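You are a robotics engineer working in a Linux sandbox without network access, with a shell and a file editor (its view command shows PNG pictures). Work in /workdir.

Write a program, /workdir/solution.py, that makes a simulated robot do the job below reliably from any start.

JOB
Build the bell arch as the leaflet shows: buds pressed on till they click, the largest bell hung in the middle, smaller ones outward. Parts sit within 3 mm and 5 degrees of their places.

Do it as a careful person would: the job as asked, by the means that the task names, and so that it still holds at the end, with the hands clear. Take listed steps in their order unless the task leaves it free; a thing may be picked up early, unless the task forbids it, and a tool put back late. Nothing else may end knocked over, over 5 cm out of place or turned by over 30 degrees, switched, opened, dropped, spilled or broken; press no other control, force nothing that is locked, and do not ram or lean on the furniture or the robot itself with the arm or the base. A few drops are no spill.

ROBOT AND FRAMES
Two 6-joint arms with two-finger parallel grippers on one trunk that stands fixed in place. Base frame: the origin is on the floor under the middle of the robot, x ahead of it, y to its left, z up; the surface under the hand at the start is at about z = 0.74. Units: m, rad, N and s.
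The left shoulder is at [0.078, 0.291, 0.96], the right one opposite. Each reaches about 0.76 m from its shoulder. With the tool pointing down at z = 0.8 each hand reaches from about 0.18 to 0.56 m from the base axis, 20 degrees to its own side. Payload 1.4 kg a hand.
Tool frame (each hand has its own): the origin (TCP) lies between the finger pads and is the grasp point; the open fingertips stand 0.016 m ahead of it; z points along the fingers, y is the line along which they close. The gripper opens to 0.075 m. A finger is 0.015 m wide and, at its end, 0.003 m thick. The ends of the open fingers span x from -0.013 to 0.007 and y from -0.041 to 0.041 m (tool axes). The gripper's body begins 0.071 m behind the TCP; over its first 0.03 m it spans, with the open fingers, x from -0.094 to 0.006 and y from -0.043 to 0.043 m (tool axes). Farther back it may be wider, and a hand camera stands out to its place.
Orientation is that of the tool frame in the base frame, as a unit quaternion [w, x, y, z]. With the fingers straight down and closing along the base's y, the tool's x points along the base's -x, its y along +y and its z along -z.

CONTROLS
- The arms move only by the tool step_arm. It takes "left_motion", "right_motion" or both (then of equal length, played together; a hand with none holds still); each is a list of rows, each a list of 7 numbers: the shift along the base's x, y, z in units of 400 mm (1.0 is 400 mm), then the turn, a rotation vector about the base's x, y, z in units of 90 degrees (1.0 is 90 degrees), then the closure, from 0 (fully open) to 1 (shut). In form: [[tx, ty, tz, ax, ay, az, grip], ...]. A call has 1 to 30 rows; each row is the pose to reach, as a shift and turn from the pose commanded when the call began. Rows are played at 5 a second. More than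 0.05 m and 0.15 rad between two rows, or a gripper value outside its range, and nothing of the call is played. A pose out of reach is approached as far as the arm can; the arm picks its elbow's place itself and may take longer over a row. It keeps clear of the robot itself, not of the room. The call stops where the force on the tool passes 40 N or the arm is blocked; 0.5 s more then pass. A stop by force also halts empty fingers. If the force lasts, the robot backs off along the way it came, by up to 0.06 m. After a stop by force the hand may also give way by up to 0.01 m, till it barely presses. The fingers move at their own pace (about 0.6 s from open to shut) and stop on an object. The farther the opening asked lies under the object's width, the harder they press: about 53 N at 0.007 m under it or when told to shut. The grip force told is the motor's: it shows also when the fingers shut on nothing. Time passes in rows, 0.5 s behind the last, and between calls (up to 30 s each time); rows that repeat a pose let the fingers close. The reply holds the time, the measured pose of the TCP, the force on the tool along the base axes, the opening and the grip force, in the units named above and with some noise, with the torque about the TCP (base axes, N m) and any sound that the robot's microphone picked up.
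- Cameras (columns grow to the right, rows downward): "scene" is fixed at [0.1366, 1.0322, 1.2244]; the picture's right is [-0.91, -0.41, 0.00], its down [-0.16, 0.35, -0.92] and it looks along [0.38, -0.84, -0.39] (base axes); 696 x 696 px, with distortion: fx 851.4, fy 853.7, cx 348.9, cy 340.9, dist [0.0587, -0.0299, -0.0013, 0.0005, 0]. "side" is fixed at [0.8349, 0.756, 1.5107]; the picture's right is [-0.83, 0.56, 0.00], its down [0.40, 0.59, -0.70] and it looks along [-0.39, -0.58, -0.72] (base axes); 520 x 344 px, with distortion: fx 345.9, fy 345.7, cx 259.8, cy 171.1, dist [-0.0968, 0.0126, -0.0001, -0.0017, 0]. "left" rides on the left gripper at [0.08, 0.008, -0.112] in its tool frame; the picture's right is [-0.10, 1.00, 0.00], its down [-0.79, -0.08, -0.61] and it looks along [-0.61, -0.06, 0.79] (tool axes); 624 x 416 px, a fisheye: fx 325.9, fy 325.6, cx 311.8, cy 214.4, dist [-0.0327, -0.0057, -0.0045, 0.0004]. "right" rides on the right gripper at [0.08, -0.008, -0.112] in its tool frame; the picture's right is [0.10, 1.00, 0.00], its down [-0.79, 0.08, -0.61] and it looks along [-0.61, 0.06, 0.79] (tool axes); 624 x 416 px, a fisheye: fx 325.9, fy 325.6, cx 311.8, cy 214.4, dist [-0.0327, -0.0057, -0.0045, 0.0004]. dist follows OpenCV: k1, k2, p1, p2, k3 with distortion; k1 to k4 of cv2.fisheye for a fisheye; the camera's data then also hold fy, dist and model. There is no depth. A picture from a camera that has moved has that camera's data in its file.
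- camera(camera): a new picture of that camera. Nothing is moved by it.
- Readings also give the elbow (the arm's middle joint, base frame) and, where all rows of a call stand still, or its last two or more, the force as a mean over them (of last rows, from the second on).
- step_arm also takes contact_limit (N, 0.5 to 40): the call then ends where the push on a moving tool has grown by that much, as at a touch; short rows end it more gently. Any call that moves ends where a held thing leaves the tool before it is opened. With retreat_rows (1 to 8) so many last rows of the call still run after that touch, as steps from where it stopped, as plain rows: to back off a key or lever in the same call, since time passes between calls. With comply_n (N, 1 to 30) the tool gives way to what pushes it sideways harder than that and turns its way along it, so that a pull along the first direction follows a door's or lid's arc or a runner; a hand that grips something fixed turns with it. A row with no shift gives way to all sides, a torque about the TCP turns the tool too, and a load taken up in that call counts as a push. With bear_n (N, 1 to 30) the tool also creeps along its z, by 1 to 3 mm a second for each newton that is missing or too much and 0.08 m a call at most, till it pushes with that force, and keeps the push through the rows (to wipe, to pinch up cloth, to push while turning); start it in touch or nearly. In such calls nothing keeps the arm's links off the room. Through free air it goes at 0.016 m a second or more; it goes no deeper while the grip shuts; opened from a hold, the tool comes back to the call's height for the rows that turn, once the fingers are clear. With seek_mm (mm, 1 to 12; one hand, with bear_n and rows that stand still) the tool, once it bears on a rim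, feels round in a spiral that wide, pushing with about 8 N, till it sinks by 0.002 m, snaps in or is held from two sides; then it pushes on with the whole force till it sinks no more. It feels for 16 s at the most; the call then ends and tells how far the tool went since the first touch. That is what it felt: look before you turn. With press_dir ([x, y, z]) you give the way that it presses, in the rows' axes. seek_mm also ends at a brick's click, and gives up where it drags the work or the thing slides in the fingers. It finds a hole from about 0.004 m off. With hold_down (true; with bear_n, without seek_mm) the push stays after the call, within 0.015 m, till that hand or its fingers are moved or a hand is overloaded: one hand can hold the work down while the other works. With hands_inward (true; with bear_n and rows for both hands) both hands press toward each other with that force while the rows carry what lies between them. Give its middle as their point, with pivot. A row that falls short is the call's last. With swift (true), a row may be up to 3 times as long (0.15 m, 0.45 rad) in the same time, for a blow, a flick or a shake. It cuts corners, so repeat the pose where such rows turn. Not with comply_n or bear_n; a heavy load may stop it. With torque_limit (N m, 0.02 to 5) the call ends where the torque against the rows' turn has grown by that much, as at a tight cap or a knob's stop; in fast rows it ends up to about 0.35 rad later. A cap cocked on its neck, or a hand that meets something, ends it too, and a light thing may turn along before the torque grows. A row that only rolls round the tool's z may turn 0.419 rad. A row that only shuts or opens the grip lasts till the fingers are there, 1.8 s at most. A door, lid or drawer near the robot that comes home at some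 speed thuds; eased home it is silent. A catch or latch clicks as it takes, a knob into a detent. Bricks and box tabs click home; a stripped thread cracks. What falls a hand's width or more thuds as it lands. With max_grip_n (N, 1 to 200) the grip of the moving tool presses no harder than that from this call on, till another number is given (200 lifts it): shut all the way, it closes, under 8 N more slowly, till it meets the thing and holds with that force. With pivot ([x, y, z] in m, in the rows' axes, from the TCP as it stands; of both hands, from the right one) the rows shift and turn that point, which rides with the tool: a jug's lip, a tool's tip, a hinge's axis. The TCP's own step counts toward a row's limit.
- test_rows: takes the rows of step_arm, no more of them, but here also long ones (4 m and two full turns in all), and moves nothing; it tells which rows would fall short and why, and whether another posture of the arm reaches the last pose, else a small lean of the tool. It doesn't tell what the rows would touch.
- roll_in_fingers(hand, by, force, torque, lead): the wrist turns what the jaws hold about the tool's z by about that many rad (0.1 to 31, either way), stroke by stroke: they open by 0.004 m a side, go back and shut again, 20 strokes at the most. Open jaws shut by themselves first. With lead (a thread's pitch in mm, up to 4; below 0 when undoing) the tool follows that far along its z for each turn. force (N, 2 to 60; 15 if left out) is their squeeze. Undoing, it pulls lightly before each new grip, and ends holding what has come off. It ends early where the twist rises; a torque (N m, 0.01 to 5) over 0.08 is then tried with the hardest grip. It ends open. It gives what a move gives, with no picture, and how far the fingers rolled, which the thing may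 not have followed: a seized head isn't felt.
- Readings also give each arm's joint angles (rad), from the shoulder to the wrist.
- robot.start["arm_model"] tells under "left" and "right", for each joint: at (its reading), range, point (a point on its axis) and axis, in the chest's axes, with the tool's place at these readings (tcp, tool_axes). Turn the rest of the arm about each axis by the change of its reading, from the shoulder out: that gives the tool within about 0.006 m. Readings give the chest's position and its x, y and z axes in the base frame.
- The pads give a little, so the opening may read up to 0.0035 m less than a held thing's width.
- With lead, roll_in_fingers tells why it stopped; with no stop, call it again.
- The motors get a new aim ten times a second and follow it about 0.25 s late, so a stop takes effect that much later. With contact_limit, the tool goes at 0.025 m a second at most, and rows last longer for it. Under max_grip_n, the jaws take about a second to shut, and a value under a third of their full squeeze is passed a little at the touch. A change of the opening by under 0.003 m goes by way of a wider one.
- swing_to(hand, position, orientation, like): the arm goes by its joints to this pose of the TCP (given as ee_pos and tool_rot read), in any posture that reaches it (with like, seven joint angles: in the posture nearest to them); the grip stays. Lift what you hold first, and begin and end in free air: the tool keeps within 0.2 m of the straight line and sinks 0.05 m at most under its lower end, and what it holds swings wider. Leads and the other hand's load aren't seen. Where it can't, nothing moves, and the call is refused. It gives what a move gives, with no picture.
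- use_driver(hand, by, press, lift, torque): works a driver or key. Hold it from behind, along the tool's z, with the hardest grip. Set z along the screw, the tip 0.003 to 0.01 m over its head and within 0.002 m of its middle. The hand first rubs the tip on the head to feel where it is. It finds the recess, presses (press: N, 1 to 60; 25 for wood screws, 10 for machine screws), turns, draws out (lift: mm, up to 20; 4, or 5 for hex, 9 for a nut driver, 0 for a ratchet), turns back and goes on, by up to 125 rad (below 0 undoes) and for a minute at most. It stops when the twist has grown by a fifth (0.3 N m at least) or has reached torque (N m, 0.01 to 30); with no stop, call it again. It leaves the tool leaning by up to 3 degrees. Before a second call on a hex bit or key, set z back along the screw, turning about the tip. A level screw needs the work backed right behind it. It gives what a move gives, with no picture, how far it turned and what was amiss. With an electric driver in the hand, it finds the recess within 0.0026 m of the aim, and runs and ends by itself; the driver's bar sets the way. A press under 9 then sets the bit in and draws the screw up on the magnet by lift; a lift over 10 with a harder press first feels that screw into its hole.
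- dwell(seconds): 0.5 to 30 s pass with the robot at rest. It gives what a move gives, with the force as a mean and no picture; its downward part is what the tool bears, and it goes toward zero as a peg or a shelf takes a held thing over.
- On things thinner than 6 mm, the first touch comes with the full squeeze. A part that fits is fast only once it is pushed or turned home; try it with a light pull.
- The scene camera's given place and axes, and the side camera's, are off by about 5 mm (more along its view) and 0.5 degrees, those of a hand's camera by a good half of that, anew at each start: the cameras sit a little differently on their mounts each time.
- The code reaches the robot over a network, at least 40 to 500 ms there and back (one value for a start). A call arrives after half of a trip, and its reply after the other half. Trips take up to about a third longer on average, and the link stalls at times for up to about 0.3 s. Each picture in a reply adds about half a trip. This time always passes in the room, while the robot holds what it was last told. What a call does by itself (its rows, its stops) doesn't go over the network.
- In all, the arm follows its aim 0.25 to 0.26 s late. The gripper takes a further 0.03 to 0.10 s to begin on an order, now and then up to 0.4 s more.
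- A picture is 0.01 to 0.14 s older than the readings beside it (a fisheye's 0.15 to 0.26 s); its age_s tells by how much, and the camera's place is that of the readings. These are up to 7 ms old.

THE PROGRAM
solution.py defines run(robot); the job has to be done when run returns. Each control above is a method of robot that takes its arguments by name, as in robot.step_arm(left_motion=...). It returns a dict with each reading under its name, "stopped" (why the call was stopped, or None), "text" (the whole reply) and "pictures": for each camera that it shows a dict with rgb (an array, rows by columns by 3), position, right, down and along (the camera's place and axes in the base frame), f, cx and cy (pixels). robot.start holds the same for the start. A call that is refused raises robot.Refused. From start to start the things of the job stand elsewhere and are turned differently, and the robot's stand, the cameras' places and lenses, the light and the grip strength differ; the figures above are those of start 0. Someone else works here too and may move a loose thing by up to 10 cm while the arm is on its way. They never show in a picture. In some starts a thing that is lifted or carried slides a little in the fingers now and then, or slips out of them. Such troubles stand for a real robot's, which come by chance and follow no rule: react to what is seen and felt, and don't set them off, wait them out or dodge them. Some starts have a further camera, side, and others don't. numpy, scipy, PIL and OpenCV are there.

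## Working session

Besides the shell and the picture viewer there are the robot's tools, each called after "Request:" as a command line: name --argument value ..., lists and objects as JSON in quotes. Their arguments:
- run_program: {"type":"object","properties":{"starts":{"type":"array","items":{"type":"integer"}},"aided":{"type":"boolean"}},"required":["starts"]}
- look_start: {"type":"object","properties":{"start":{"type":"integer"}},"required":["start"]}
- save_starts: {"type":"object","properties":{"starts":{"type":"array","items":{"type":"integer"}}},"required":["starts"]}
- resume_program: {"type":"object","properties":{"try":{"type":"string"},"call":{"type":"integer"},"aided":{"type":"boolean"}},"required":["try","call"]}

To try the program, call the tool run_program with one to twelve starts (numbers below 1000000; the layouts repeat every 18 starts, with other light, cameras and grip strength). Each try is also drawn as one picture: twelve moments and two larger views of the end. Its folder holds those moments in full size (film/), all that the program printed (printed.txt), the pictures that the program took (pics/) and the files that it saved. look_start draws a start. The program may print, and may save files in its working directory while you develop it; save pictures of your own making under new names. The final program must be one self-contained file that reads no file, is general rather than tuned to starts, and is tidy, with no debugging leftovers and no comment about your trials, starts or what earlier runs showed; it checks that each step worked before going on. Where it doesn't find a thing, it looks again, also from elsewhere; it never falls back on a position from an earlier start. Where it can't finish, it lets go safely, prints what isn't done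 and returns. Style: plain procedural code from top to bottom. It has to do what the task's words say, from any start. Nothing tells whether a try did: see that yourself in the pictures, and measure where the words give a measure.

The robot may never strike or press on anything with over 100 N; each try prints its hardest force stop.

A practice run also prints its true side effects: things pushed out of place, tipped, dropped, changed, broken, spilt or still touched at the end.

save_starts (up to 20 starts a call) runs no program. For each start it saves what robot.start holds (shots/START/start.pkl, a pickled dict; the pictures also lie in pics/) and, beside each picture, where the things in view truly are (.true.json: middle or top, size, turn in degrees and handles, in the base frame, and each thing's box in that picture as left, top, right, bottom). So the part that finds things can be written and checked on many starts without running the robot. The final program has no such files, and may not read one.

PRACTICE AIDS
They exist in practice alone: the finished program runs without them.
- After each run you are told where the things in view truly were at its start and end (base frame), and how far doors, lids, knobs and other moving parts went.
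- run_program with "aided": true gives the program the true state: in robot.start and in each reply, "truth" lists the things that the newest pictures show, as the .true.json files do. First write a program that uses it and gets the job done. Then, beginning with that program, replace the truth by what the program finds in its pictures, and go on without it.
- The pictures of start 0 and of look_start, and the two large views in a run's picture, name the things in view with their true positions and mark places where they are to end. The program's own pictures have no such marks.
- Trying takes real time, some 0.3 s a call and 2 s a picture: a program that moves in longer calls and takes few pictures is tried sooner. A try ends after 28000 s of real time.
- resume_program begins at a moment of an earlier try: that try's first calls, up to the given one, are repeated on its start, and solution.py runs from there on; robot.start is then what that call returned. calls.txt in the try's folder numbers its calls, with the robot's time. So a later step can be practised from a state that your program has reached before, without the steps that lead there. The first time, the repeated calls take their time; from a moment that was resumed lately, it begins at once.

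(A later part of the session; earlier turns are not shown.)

View /workdir/tmp/a.png

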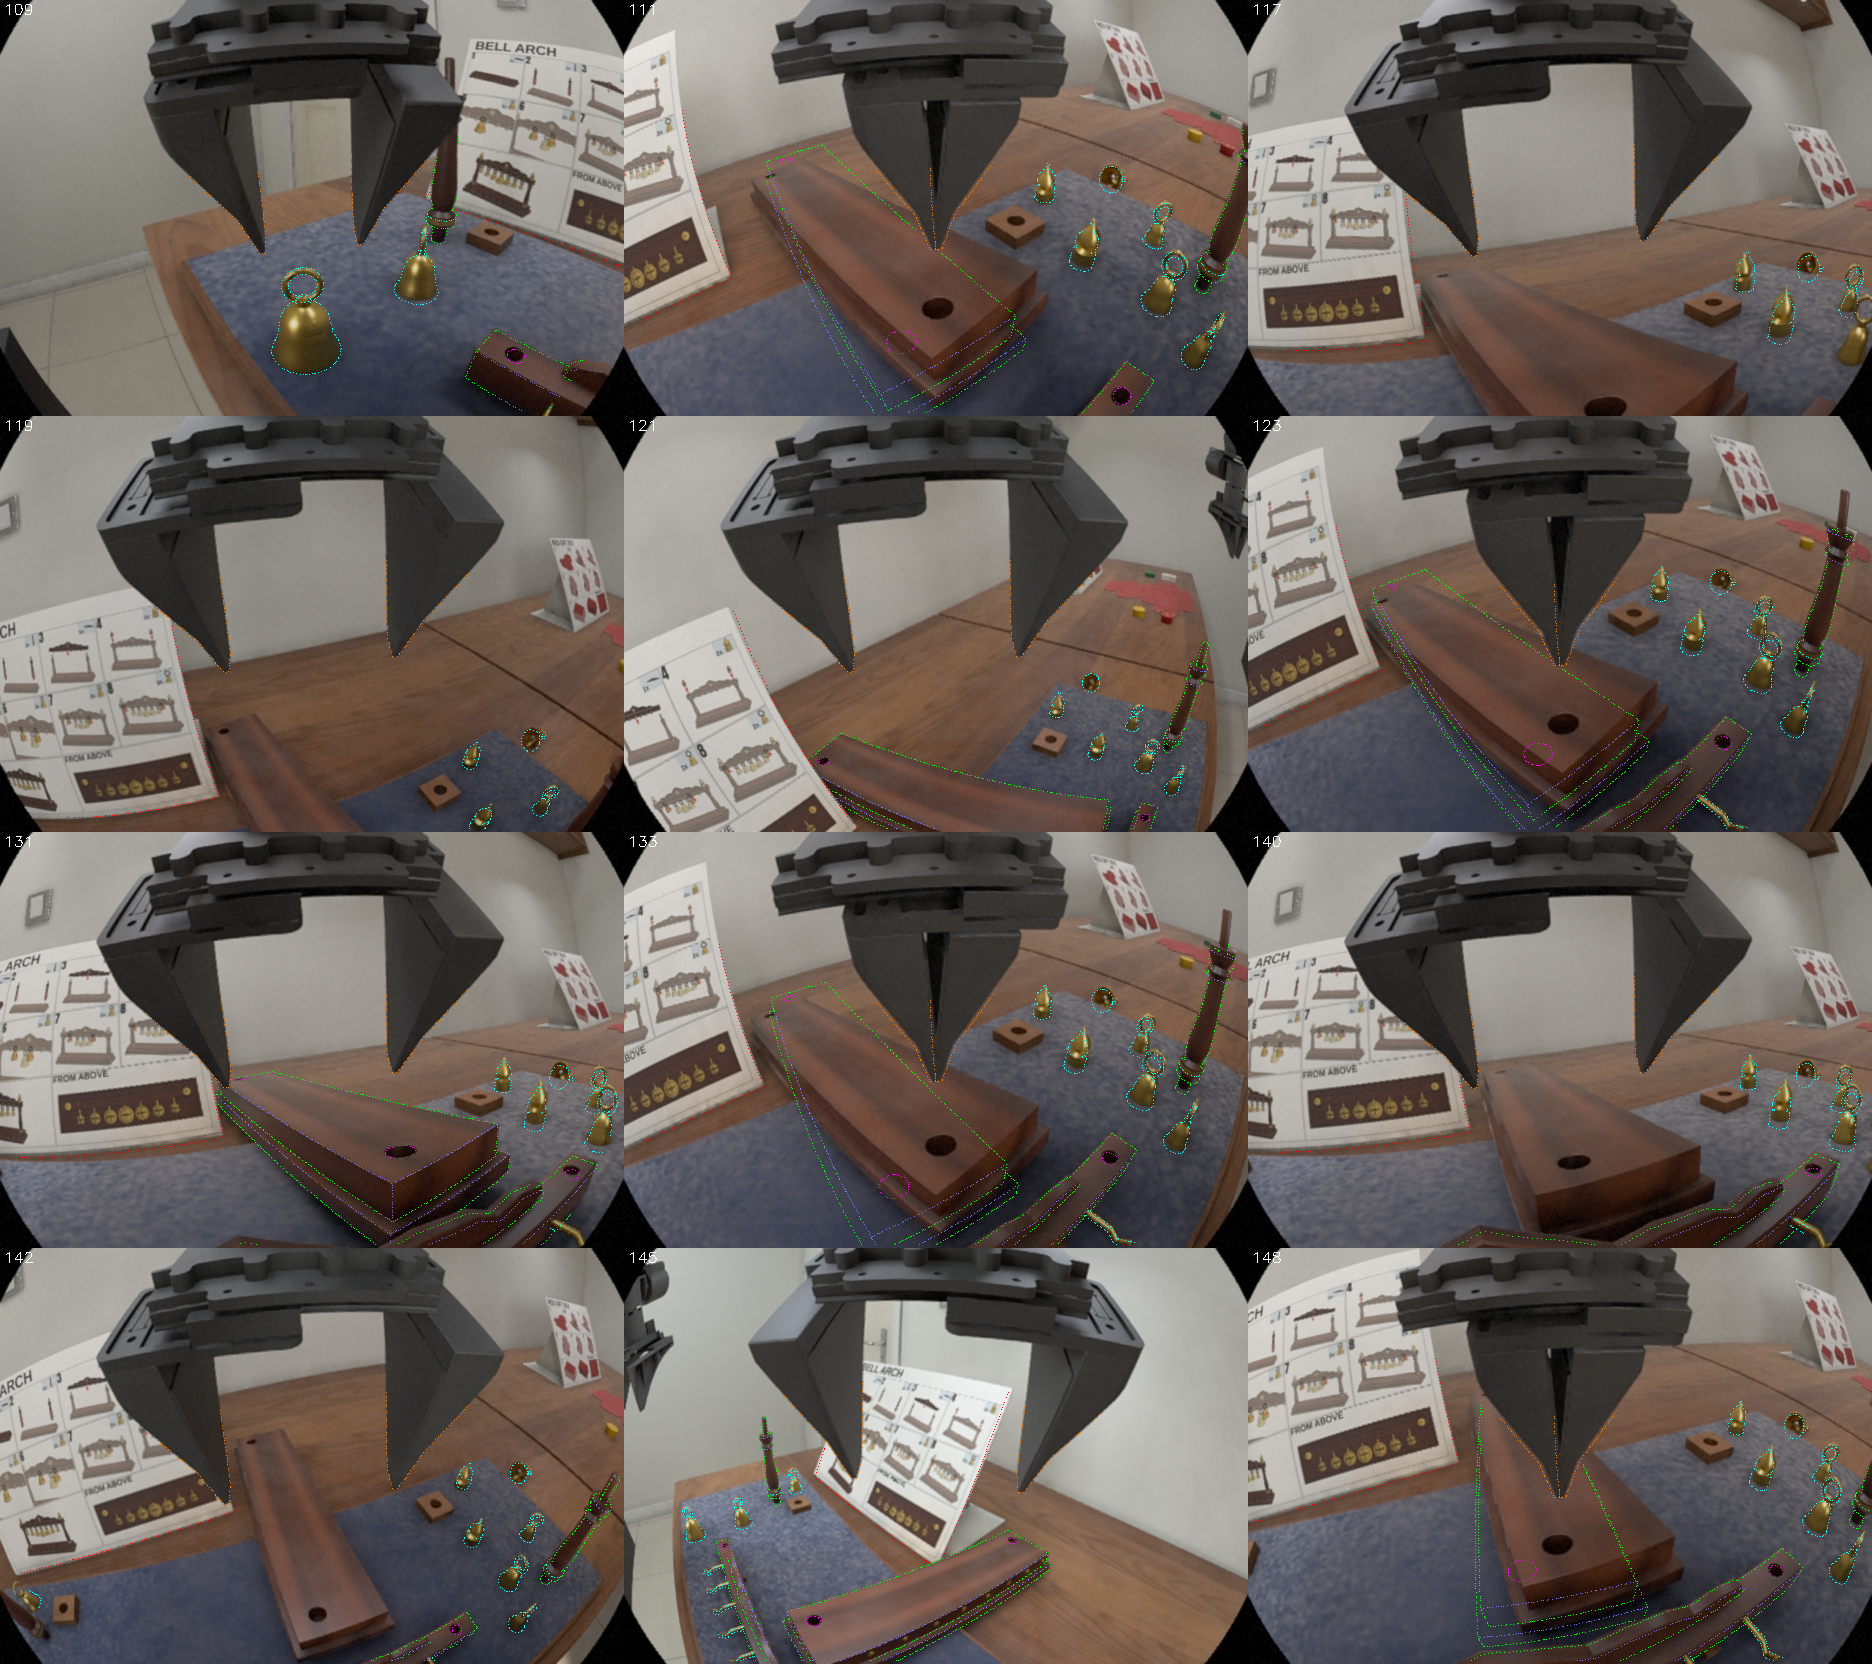

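```bash
cd /workdir && wc -l src/*.py && ls runs dev
```

```text
[ctx5 13:20] skills/main rewritten (confirm, is_down, find_arch, set_upright/nudge_crest). run 009 = first run of these, aided
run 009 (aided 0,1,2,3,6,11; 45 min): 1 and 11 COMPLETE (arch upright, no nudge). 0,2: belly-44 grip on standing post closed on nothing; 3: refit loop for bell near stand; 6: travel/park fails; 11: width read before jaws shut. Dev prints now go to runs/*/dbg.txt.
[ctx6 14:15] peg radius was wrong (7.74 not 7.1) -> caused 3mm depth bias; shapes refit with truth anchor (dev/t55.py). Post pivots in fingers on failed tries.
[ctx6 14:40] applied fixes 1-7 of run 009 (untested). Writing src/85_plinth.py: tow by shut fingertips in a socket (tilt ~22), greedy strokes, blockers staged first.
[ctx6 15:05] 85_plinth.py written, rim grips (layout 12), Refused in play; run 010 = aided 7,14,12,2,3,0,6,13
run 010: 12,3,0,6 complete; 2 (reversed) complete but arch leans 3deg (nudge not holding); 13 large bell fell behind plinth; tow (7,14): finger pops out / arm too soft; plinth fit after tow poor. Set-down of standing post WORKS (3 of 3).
   152 src/10_geometry.py
    23 src/15_sizes.py
   179 src/20_shapes.py
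   127 src/30_paths.py
   215 src/40_fit.py
   179 src/50_arm.py
   100 src/60_look.py
   264 src/65_find.py
   277 src/70_plan.py
    90 src/75_search.py
   394 src/80_skills.py
   112 src/85_plinth.py
    71 src/90_main.py
  2183 total
dev:
__pycache__
an.py
an2.py
ba.py
cam.py
cfg.py
closeups.py
col.py
exp_close.py
exp_run.py
exp_survey.py
grip.py
hyst.py
kin.py
lib.py
ortho.py
proxy.py
rv.py
shapefit.py
surv.py
t1.py
t10.py
t11.py
t12.py
t13.py
t14.py
t15.py
t16.py
t17.py
t18.py
t19.py
t2.py
t20.py
t21.py
t22.py
t23.py
t24.py
t25.py
t3.py
t30.py
t31.py
t32.py
t33.py
t34.py
t4.py
t40.py
t41.py
t42.py
t43.py
t44.py
t45.py
t5.py
t50.py
t51.py
t52.py
t53.py
t54.py
t55.py
t56.py
t57.py
t58.py
t59.py
t6.py
t60.py
t7.py
t8.py
t9.py
top.py
util.py

runs:
002_start9
003_start10
003_start15
003_start9
004_start1
004_start15
004_start17
004_start5
004_start9
005_start0
005_start1
005_start2
005_start3
005_start4
005_start5
005_start6
005_start7
005_start8
006_start11
006_start12
006_start13
006_start14
006_start16
006_start17
007_start15
007_start9
008_start10
008_start15
008_start9
009_start0
009_start1
009_start11
009_start2
009_start3
009_start6
010_start0
010_start12
010_start13
010_start14
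010_start2
010_start3
010_start6
010_start7
```

```bash
cd /workdir && cat src/10_geometry.py src/15_sizes.py src/20_shapes.py src/30_paths.py
```

```text
from itertools import combinations
from types import SimpleNamespace

import cv2
import numpy as np
from scipy.spatial.transform import Rotation

HANDS = ("left", "right")
SIDE = {"left": 1.0, "right": -1.0}
UP = np.array([0.0, 0.0, 1.0])
MM = 0.001
DEG = np.pi / 180


# ---------------------------------------------------------------- frames

def turn(axis, angle):
    """Rotation matrices about the x, y or z axis (0, 1, 2) for an array of angles."""
    angle = np.asarray(angle, float)
    i, j = (axis + 1) % 3, (axis + 2) % 3
    R = np.zeros(angle.shape + (3, 3))
    R[..., axis, axis] = 1
    R[..., i, i] = R[..., j, j] = np.cos(angle)
    R[..., j, i] = np.sin(angle)
    R[..., i, j] = -np.sin(angle)
    return R


def frame(R=np.eye(3), p=(0.0, 0.0, 0.0)):
    R, p = np.asarray(R, float), np.asarray(p, float)
    T = np.zeros(np.broadcast_shapes(R.shape[:-2], p.shape[:-1]) + (4, 4))
    T[..., :3, :3], T[..., :3, 3], T[..., 3, 3] = R, p, 1
    return T


def inverse(T):
    return np.linalg.inv(T)


def apply(T, points):
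    return np.asarray(points, float) @ T[:3, :3].T + T[:3, 3]


def shifted(T, by):
    T = T.copy()
    T[..., :3, 3] += by
    return T


def unit(v):
    v = np.asarray(v, float)
    return v / (np.linalg.norm(v, axis=-1, keepdims=True) + 1e-12)


def rotation(vector):
    return Rotation.from_rotvec(vector).as_matrix()


def rotvec(R):
    return Rotation.from_matrix(R).as_rotvec()


def wrap(angle, period=2 * np.pi):
    return (angle + period / 2) % period - period / 2


def yaw_of(T):
    return np.arctan2(T[1, 0], T[0, 0])


def flat_frame(x, y, z, yaw):
    return frame(turn(2, yaw), (x, y, z))


def blend(A, B, share):
    """Poses between A and B, for an array of shares."""
    share = np.asarray(share, float)[:, None]
    R = rotation(share * rotvec(B[:3, :3] @ A[:3, :3].T)) @ A[:3, :3]
    return frame(R, A[:3, 3] + share * (B[:3, 3] - A[:3, 3]))


# ---------------------------------------------------------------- kinematics

TOOL_DOWN = np.diag([-1.0, 1.0, -1.0])
WRIST_TO_TCP = np.array([0.044, 0.0, 0.1663])
JOINT_LOW = np.array([-2.2, -1.53, 0.3, -1.53, -1.53, -2.05])
JOINT_HIGH = np.array([2.2, 2.05, 3.0, 1.53, 1.53, 2.05])


def arm_base(hand):
    return frame(p=(0.06, 0.3 * SIDE[hand], 0.96))


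def links(base, q):
    """Shoulder, elbow, fourth joint and wrist, the axes of the fourth link, and the tool's pose."""
    q = np.asarray(q, float)
    A = base[:3, :3] @ turn(2, q[..., 0])
    shoulder = base[:3, 3] + A @ [0.02, 0, 0]
    elbow = shoulder + A @ turn(1, q[..., 1]) @ [0, 0, 0.264]
    fourth = elbow + A @ turn(1, q[..., 1] + q[..., 2] - np.pi / 2) @ [0.245, 0, 0.06]
    B = A @ turn(1, q[..., 1] + q[..., 2] + q[..., 3] - np.pi)
    wrist = fourth + B @ [0, 0, -0.074]
    R = B @ turn(0, q[..., 4]) @ turn(2, q[..., 5]) @ TOOL_DOWN
    return shoulder, elbow, fourth, wrist, B, frame(R, wrist + R @ WRIST_TO_TCP)


def tool_pose(base, q):
    return links(base, q)[-1]


def solve_joints(base, T):
    """Joint angles for an array of tool poses; NaN where the arm is too short."""
    T = inverse(base) @ T
    R = T[..., :3, :3]
    w = T[..., :3, 3] - R @ WRIST_TO_TCP
    heading = np.arctan2(w[..., 1], w[..., 0])
    M = turn(2, -heading) @ R @ TOOL_DOWN
    pitch = np.arctan2(M[..., 0, 2], M[..., 2, 2])
    out = np.hypot(w[..., 0], w[..., 1]) - 0.02 + 0.074 * np.sin(pitch)
    up = w[..., 2] + 0.074 * np.cos(pitch)
    upper, fore = 0.264, np.hypot(0.245, 0.06)
    cosine = (out ** 2 + up ** 2 - upper ** 2 - fore ** 2) / (2 * upper * fore)
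    bend = np.arccos(np.where(np.abs(cosine) <= 1, cosine, np.nan))
    lean = np.arctan2(out, up) - np.arctan2(fore * np.sin(bend), upper + fore * np.cos(bend))
    elbow = bend + np.arctan2(0.06, 0.245)
    return np.stack([heading, lean, elbow, pitch + np.pi - lean - elbow,
                     np.arcsin(np.clip(-M[..., 1, 2], -1, 1)), np.arctan2(M[..., 1, 0], M[..., 1, 1])], -1)


def joint_room(arm, q):
    """How far the tightest joint is from its end; negative where the pose is out of reach."""
    low, high = JOINT_LOW + np.maximum(arm.offsets, 0), JOINT_HIGH + np.minimum(arm.offsets, 0)
    return np.nan_to_num(np.minimum(q - low, high - q).min(-1), nan=-1.0)


def tool_axes(yaw, tilt, roll=0.0):
    """Tool axes: heading yaw, fingers tilted forward from straight down, then rolled about themselves."""
    return turn(2, yaw) @ turn(1, -np.asarray(tilt, float)) @ turn(2, roll) @ TOOL_DOWN


def gravity_torques(q):
    """Rough torques of the arm's own weight about its joints."""
    shoulder, elbow, fourth, wrist, B, T = links(frame(), q)
    side = turn(2, q[0])[:, 1]
    joints = [(shoulder, side), (elbow, side), (fourth, side), (wrist, B[:, 0])]
    masses = [(1.2, (shoulder + elbow) / 2), (1.0, (elbow + fourth) / 2), (0.45, (fourth + wrist) / 2),
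              (1.1, wrist + 0.06 * T[:3, 2])]
    torques = np.zeros(6)
    for j, (point, axis) in enumerate(joints):
        moment = sum(mass * (centre - point) for mass, centre in masses[j:])
        torques[j + 1] = 9.81 * (moment[0] * axis[1] - moment[1] * axis[0])
    return torques


# ---------------------------------------------------------------- sizes of the kit (in mm)

BELLS = {"large": (21.5, 61), "medium": (18, 55.2), "small": (15, 50), "tiny": (12, 44.9)}
BELL_SKIRT = [(1, 0), (0.912, 0.1), (0.802, 0.28), (0.72, 0.5), (0.649, 0.72), (0.508, 0.85), (0.305, 0.95)]
BELL_HEAD, BELL_NECK, RING_RADIUS, RING_WIRE = 23.6, 3.7, 9.5, 1.77
BUD_PROFILE = [(0, 0), (10.7, 0), (10.7, 12.5), (6.6, 15.2), (10.2, 21.1), (8.9, 28), (2.9, 35.4), (1, 41), (0, 41)]
POST_PROFILE = [(0, 0), (7.75, 0), (7.75, 19.3), (14.7, 19.3), (15, 29), (9.9, 33.4), (12.9, 45.5), (13.2, 55.7), (9.9, 88), (8.7, 117),
                (12.8, 122), (8.6, 127.6), (13.4, 135.7), (14, 144.4), (4.8, 144.4), (4.7, 176.4), (3.5, 178.5), (0, 178.5)]
POST_BAND = (19.4, 27.5)
PLINTH_STEP, PLINTH_TOP, SOCKET_X, SOCKET_RADIUS, SPAN = 13.4, (85.8, 375.6), 18.0, 8.1, 165.0
BAR, BORE_RADIUS, CREST_X = (21.8, 21.7), 5.2, (2.7, 10.0)
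CREST = [(0, 63.3), (10, 58.2), (20.4, 53.4), (29.5, 47.7), (40.1, 40.4), (54.5, 43.2), (63.6, 42.1), (79.8, 39.7), (89.2, 34.1),
         (95.9, 30.6), (110.5, 34.4), (128.3, 30), (133.6, 25)]
HOOK, HOOK_PITCH, HOOK_WIRE = [(-11, 13.5), (-29.5, 13.5), (-38.5, 7.8), (-48.1, 14.9)], 43.0, 1.75
SHOULDER, HUNG_RING, ENTRY = 145.1, 2.8, {"post": 19.0, "lintel": 33.7, "bud": 12.0}
STEADY_TILT = {"bud": 18, "large": 30, "medium": 28, "small": 26, "tiny": 24}
LEAFLET, RIB = (420.0, 134.0, 265.0, 193.0), (-65.5, 100.0, 30.0, 10.0, 9.0)
TABLE_TOP, FELT_TOP, STAND = 0.74, 0.758, (324.0, 960.0, 805.0, 865.0)
FELT_HALF, CUP = (154.5, 424.7), (100.3, 260.2, 40.0, 12.6, 8.1)
FINGER_OUTER = [(6.4, 0, 16), (6.4, 2.63, 16), (6.4, 7.55, -10.9), (6.4, 18.8, -38), (6.4, 25, -50), (6.4, 25, -66)]
FINGER_INNER = [(6.4, 0, 16), (-4.5, 0, 16), (-14, 0, 6), (-28.9, 0.87, -10), (-44, 1.8, -28), (-92, 2, -48), (-92, 2, -66)]


# ---------------------------------------------------------------- shapes of the parts (in mm)
# A shape lists the edges that a camera can see of it and a grid of the space that it fills.
# Long things have y along their length and x away from the viewer; turned things have z as their axis.

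WOOD, BRASS, FELT, DARK, GREY, CREASE, PAPER = range(7)
X_AXIS, Y_AXIS = np.eye(3)[:2]


def along(points, step=1.0):
    """Points spaced along a polyline, with its direction at each."""
    points = np.asarray(points, float)
    spots, ways = [], []
    for a, b in zip(points[:-1], points[1:]):
        count = max(int(round(np.linalg.norm(b - a) / step)), 1)
        spots.append(a + (np.arange(count)[:, None] + 0.5) / count * (b - a))
        ways.append(np.tile(unit(b - a), (count, 1)))
    return np.vstack(spots), np.vstack(ways)


def edge(spots, ways, face_a, face_b, stuff, inner=CREASE, outward=None):
    """An edge between two faces. stuff lies inside it where it is an outline, inner where both faces show."""
    outward = np.add(face_a, face_b) if outward is None else outward
    columns = [np.broadcast_to(c, (len(spots), np.shape(c)[-1])) for c in (spots, ways, face_a, face_b, outward, [stuff, inner])]
    return {"edges": np.hstack(columns)}


def circle(radius, count):
    angle = np.arange(count) * 2 * np.pi / count
    out = np.c_[np.cos(angle), np.sin(angle), np.zeros(count)]
    return radius * out, out, np.cross(UP, out)


def lathe(profile, stuff):
    """A turned body from its (radius, height) corners."""
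    profile = np.array(profile, float)
    spots, ways = along(profile, 0.8)
    normals = unit(np.diff(profile, axis=0)[:, ::-1] * [1, -1])
    pieces = [{"cones": np.c_[spots, ways[:, 1], -ways[:, 0], np.full(len(spots), stuff)],
               "fills": [lambda p, grow: (np.hypot(p[..., 0], p[..., 1]) < np.interp(p[..., 2], *profile[1:-1, ::-1].T) + grow)
                         & (np.abs(p[..., 2] - profile[[0, -1], 1].mean()) < np.ptp(profile[:, 1]) / 2 + grow)]}]
    for (radius, height), a, b in zip(profile[1:-1], normals[:-1], normals[1:]):
        if a[0] * b[1] - a[1] * b[0] > 0:
            ring, out, way = circle(radius, int(7 * radius) + 6)
            pieces.append(edge(ring + height * UP, way, a[0] * out + a[1] * UP, b[0] * out + b[1] * UP, stuff,
                               CREASE if a @ b < 0.5 and stuff == WOOD else -1))
    return pieces


def wire(points, radius):
    spots, ways = along(points, 0.8)
    return [{"wires": np.c_[spots, ways, np.full(len(spots), radius)],
             "balls": np.c_[spots, np.full(len(spots), radius)]}]


def slab(front, back, top, bottom):
    """A wooden slab between two values of x, with a flat underside and an upper outline of (y, z) corners."""
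    top = np.array(top, float)
    corners = np.vstack([[top[0, 0], bottom], top, [top[-1, 0], bottom], [top[0, 0], bottom]])
    normals = np.c_[np.zeros(len(corners) - 1), unit(np.diff(corners, axis=0)[:, ::-1] * [-1, 1])]
    pieces = [{"fills": [lambda p, grow: (np.abs(p[..., 0] - (front + back) / 2) < (back - front) / 2 + grow)
                         & (np.abs(p[..., 1] - top[[0, -1], 0].mean()) < np.ptp(top[:, 0]) / 2 + grow)
                         & (p[..., 2] > bottom - 0.6) & (p[..., 2] < np.interp(p[..., 1], *top.T) + grow)]}]
    for k, normal in enumerate(normals):
        for x, face in ((front, -X_AXIS), (back, X_AXIS)):
            pieces.append(edge(*along([(x, *corners[k]), (x, *corners[k + 1])], 1.5), face, normal, WOOD))
        if normal @ normals[k - 1] < 0.3:
            pieces.append(edge(*along([(front, *corners[k]), (back, *corners[k])]), normal, normals[k - 1], WOOD))
    return pieces


def block(x, y, length_x, length_y, bottom, top):
    return slab(x - length_x / 2, x + length_x / 2, [(y - length_y / 2, top), (y + length_y / 2, top)], bottom)


def hole(centre, radius):
    ring, out, way = circle(radius, 48)
    return [edge(ring + centre, way, UP, UP, DARK, DARK, out)]


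def build(pieces, grid=True):
    shape = {}
    for key, width, lengths in (("edges", 17, [0, 1, 2]), ("cones", 5, [0, 1]), ("wires", 7, [0, 1, 2, 6])):
        shape[key] = np.vstack([np.zeros((0, width))] + [piece[key] for piece in pieces if key in piece])
        shape[key][:, lengths] *= MM
    if grid:
        spots = np.vstack([shape["edges"][:, :3], shape["wires"][:, :3]]) / MM
        low, high = np.floor(spots.min(0)) - 4, np.ceil(spots.max(0)) + 4
        cell = float(np.ceil((np.prod(high - low) / 3e6) ** 0.5))
        cells = np.stack(np.meshgrid(*[np.arange(a, b + 1, cell, dtype=np.float32) for a, b in zip(low, high)], indexing="ij"), -1)
        filled = np.zeros(cells.shape[:3], np.uint8)
        for level, grow in ((1, 1.5), (2, -0.9 * cell)):
            for piece in pieces:
                for fill in piece.get("fills", []):
                    filled[fill(cells, grow)] = level
                for ball in piece.get("balls", []):
                    near = tuple(slice(max(c - 4, 0), c + 5) for c in np.round((ball[:3] - low) / cell).astype(int))
                    filled[near][np.linalg.norm(cells[near] - ball[:3], axis=-1) < ball[3] + grow] = level
        shape.update(grid=filled, low=low * MM, high=high * MM, cell=cell * MM)
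        core = cells[filled == 2]
        shape["core"] = core[np.random.default_rng(0).integers(len(core), size=60)] * MM if len(core) else None
        shape["area"] = (len(core) * cell ** 3) ** (2 / 3)
    spots = np.vstack([shape["edges"][:, :3], shape["wires"][:, :3]]
                      + [circle(radius, 8)[0] + height * UP for radius, height in shape["cones"][::8, :2]])
    spacing = 0.006 + 0.03 * np.ptp(spots, axis=0).max()
    shape["spots"], shape["skin"] = spots, spots[np.unique(spots // spacing, axis=0, return_index=True)[1]]
    return shape


def bell_pieces(radius, height):
    body = height - BELL_HEAD
    skirt = [(radius * r, body * z) for r, z in BELL_SKIRT]
    ring = circle(RING_RADIUS, 36)[0][:, [2, 0, 1]] + (height - RING_RADIUS - RING_WIRE) * UP
    return (lathe([(0, 0)] + skirt + [(BELL_NECK, body), (BELL_NECK, body + 3.5), (0, body + 3.5)], BRASS)
            + wire(np.vstack([ring, ring[:1]]), RING_WIRE))


def post_pieces():
    pieces = lathe(POST_PROFILE, WOOD)
    for height, outward in ((POST_BAND[0], -UP), (POST_BAND[1], UP)):
        ring, out, way = circle(POST_PROFILE[3][0], 80)
        pieces.append(edge(ring + height * UP, way, out, out, BRASS, BRASS, outward))
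    return pieces


def plinth_pieces():
    return (block(0, 0, 99.7, 389.4, 0, PLINTH_STEP) + block(0, 0, *PLINTH_TOP, PLINTH_STEP, 35)
            + [piece for side in (-1, 1) for piece in hole((SOCKET_X, side * SPAN, 35), SOCKET_RADIUS)])


def lintel_pieces():
    crest = [(-y, z) for y, z in CREST[::-1]] + CREST[1:]
    pieces = block(0, 0, BAR[0], 370, 0, BAR[1]) + slab(*CREST_X, crest, BAR[1])
    for side in (-1, 1):
        pieces += hole((0, side * SPAN, BAR[1]), BORE_RADIUS)
    for k in range(-3, 4):
        pieces += wire([(x, k * HOOK_PITCH, z) for x, z in HOOK], HOOK_WIRE)
    return pieces


def board_pieces():
    x, y = FELT_HALF
    corners = np.array([(-x, -y, 0), (x, -y, 0), (x, y, 0), (-x, y, 0), (-x, -y, 0)])
    spots, ways = along(corners, 2.0)
    pieces = [edge(spots, ways, UP, UP, FELT, FELT, np.cross(ways, UP))]
    for side in (-1, 1):
        pieces += block(CUP[0], side * CUP[1], CUP[2], CUP[2], 0, CUP[3]) + hole((CUP[0], side * CUP[1], CUP[3]), CUP[4])
    return pieces


def leaflet_pieces():
    """The card that leans back from its front edge, which lies along y."""
    half, run, height = LEAFLET[0] / 2, LEAFLET[1], LEAFLET[2]
    spots, ways = along([(run, half, height), (0, half, 0), (0, -half, 0), (run, -half, height)], 4.0)
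    face = unit((-height, 0, run))
    return [edge(spots, ways, face, face, PAPER, PAPER, np.cross(ways, face)),
            {"fills": [lambda p, grow: (p[..., 0] > p[..., 2] * run / height + 2) & (np.abs(p[..., 1]) < half + grow)]}]


def finger_pieces(side):
    """One finger, its inner face at y = 0."""
    pieces = []
    for points, outward in ((FINGER_OUTER, (0.3, 1, 0.6)), (FINGER_INNER, (0, -1, 0.3))):
        corners, outward = np.array(points) * [1, side, 1], np.array(outward) * [1, side, 1]
        pieces += [edge(*along(corners[:-2]), X_AXIS, -X_AXIS, GREY, GREY, outward), edge(*along(corners[-3:]), UP, UP, -1, -1)]
    heights, thick = np.array(FINGER_OUTER)[:0:-1, [2, 1]].T
    depths, back = np.array(FINGER_INNER)[:0:-1, [2, 0]].T
    pieces.append({"fills": [lambda p, grow: (side * p[..., 1] > -grow) & (side * p[..., 1] < np.interp(p[..., 2], heights, thick) + grow)
                             & (p[..., 0] < 6.4 + grow) & (p[..., 0] > np.interp(p[..., 2], depths, back) - grow) & (p[..., 2] < 16 + grow)]})
    return pieces


def make_shapes():
    shapes = {kind: build(bell_pieces(*size)) for kind, size in BELLS.items()}
    shapes.update(post=build(post_pieces()), bud=build(lathe(BUD_PROFILE, BRASS)), plinth=build(plinth_pieces()),
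                  lintel=build(lintel_pieces()), board=build(board_pieces()), leaflet=build(leaflet_pieces()),
                  finger_a=build(finger_pieces(1)), finger_b=build(finger_pieces(-1)), stand=build(block(0, 0, *STAND)))
    return shapes


# ---------------------------------------------------------------- clearance and paths

def finger_balls():
    rows = [(13, (-2, 4), 3), (6, (-8, 3), 3.5), (-2, (-14, -5, 3), 4), (-15, (-27, -14, 0), 6),
            (-30, (-45, -30, -15, -2), 9), (-50, (-84, -65, -45, -25, -6), 12)]
    return np.array([(x, r, z, r) for z, xs, r in rows for x in xs]) * MM


FINGER_BALLS = finger_balls()
HAND_BALLS = np.array([(x, y, -82, 18) for x in (-79, -45, -10) for y in (-27, 0, 27)]
                      + [(-44, 0, z, 33) for z in (-110, -140, -170, -200)]
                      + [(x, 0, -120, 9) for x in (0, 15, 30, 45, 60)] + [(88, 0, -120, 21)]) * MM


def arm_balls(arm, q, opening, load=None):
    """Balls (x, y, z, radius) that cover the arm, for an array of postures. load: balls in the tool frame."""
    shoulder, elbow, fourth, wrist, B, T = links(arm.base, q)
    local = np.vstack([FINGER_BALLS, FINGER_BALLS * [1, -1, 1, 1], HAND_BALLS] + ([] if load is None else [load]))
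    spread = np.sign(local[:, 1]) * (np.arange(len(local)) < 2 * len(FINGER_BALLS)) * np.reshape(opening, (-1, 1)) / 2
    centres = [local[:, :3] @ T[:, :3, :3].transpose(0, 2, 1) + T[:, None, :3, 3] + spread[..., None] * T[:, None, :3, 1]]
    radii = [local[:, 3]]
    for a, b, shares, radius in ((shoulder, elbow, (0.6, 0.8, 1.0), 0.045), (elbow, fourth, (0.25, 0.5, 0.75, 1.0), 0.04),
                                 (wrist, wrist + B[:, :, 0], (0.07,), 0.043)):
        centres.append(a[:, None] + np.array(shares)[:, None] * (b - a)[:, None])
        radii.append(np.full(len(shares), radius))
    return np.concatenate(centres, 1), np.concatenate(radii)


def solid(T, centre, half, radius=0.0):
    """A box (three half sizes) or an upright cylinder (radius, half height), grown by radius and given in the frame T."""
    return T[:3, :3], apply(T, centre), np.asarray(half, float), radius


def gaps(centres, radii, solids, horizon=0.03):
    """The least distance, up to horizon, between any ball and any solid, for each posture."""
    least, radii = np.full(len(centres), horizon), np.broadcast_to(radii, centres.shape[1]).astype(np.float32)
    points = np.ascontiguousarray(centres.T, np.float32)
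    low, high = (points.min(2, initial=9) - radii - horizon).T, (points.max(2, initial=-9) + radii + horizon).T
    for R, centre, half, radius in solids:
        reach = np.abs(R) @ half[[0, -2, -1]] + radius
        near = np.all((centre + reach > low) & (centre - reach < high), 1)
        if near.any():
            x, y, z = np.abs(np.tensordot(np.float32(R.T), points[:, near] - np.float32(centre)[:, None, None], 1))
            out = np.array([x, y, z] if len(half) == 3 else [np.sqrt(x * x + y * y), z]) - np.float32(half)[:, None, None]
            distance = np.sqrt((np.maximum(out, 0) ** 2).sum(0)) + np.minimum(out.max(0), 0)
            least = np.minimum(least, (distance - radii[near, None]).min(0) - radius)
    return least


def fixed_solids(hand):
    """The robot's own stand and mast, and the foot of this arm."""
    base = frame()
    return [solid(base, (0, 0, 0.835), (0.162, 0.48, 0.03)),
            solid(base, (-0.07, 0, 1.2), (0, 0, 0.4), 0.05),
            solid(arm_base(hand), (0, 0, -0.04), (0, 0, 0.04), 0.05)]


def joint_line(a, b, step=0.03):
    count = int(np.ceil(np.abs((b - a) * [1.5, 1.5, 1.3, 0.9, 0.8, 0.5]).max() / step)) + 1
    return np.linspace(a, b, max(count, 2))


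def plan_path(arm, start, goal, solids, opening, load=None, margin=0.025):
    """Corner postures of a clear way from start to goal, or None. Near its ends it may pass as close as they lie."""
    ends = np.array([start, goal])
    end_room = np.minimum(gaps(*arm_balls(arm, ends, opening, load), solids) - 0.002, margin)
    end_tcp = tool_pose(arm.base, ends)[:, :3, 3]

    def free(a, b):
        q = joint_line(a, b)
        away = np.linalg.norm(tool_pose(arm.base, q)[:, None, :3, 3] - end_tcp, axis=-1)
        need = np.minimum((end_room + 0.25 * away).min(1), margin)
        return np.all(gaps(*arm_balls(arm, q, opening, load), solids) >= need)

    def raised(q):
        T = tool_pose(arm.base, q)
        inward = unit((arm.base - T)[:3, 3] * [1, 1, 0])
        shifts = [h * UP + back * inward for h in (0.06, 0.12, 0.2) for back in (0.0, 0.07)]
        options = solve_joints(arm.base, np.array([shifted(T, s) for s in shifts]))
        return [q] + [o for o in options if joint_room(arm, o) > 0 and free(q, o)]

    if free(start, goal):
        return [start, goal]
    pairs = sorted(((a, b) for bs in [raised(goal)] for a in raised(start) for b in bs),
                   key=lambda ab: np.abs(ab[0] - start).sum() + np.abs(ab[0] - ab[1]).sum() + np.abs(ab[1] - goal).sum())
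    for a, b in pairs:
        if free(a, b):
            return [start, a, b, goal]
    rng = np.random.default_rng(0)
    trees = [[[start]] + [[start, a] for a, _ in pairs[-1:]], [[goal]] + [[goal, b] for _, b in pairs[-1:]]]
    low, high = [-1.4, -0.7, 0.7, 0.0, -0.9, -1.9], [1.4, 0.9, 2.1, 1.5, 0.9, 1.9]
    for attempt in range(500):
        grow, other = trees[attempt % 2], trees[1 - attempt % 2]
        aim = rng.uniform(low, high)
        branch = min(grow, key=lambda way: np.linalg.norm(way[-1] - aim))
        aim = branch[-1] + (aim - branch[-1]) * rng.uniform(0.1, 0.6)
        if not free(branch[-1], aim):
            continue
        grow.append(branch + [aim])
        meet = min(other, key=lambda way: np.linalg.norm(way[-1] - aim))
        if free(aim, meet[-1]):
            way = (grow[-1] + meet[::-1])[::1 - 2 * (attempt % 2)]
            short = [0]
            while short[-1] < len(way) - 1:
                short.append(next(k for k in range(len(way) - 1, short[-1], -1)
                                  if k == short[-1] + 1 or free(way[short[-1]], way[k])))
            return [way[k] for k in short]
    return None


def timed(arm, corners, speed=1.0):
    """One posture for each row along the corners, slower at every corner."""
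    rows = []
    for a, b in zip(corners[:-1], corners[1:]):
        if np.abs(b - a).max() < 1e-6:
            continue
        q = joint_line(a, b)
        T = tool_pose(arm.base, q)
        shift = np.linalg.norm(np.diff(T[:, :3, 3], axis=0), axis=1)
        swing = np.linalg.norm(rotvec(T[1:, :3, :3] @ T[:-1, :3, :3].transpose(0, 2, 1)), axis=1)
        length = np.r_[0, np.cumsum(np.maximum(np.maximum(shift / 0.042, swing / 0.135), np.abs(q[1] - q[0]).max() / 0.16))]
        steps = np.r_[0.5, np.ones(max(int(np.ceil(length[-1] / speed - 1)), 0)), 0.5]
        share = np.interp(np.cumsum(steps) / steps.sum() * length[-1], length, np.linspace(0, 1, len(q)))
        rows += list(a + share[:, None] * (b - a)) + [b]
    return rows
```

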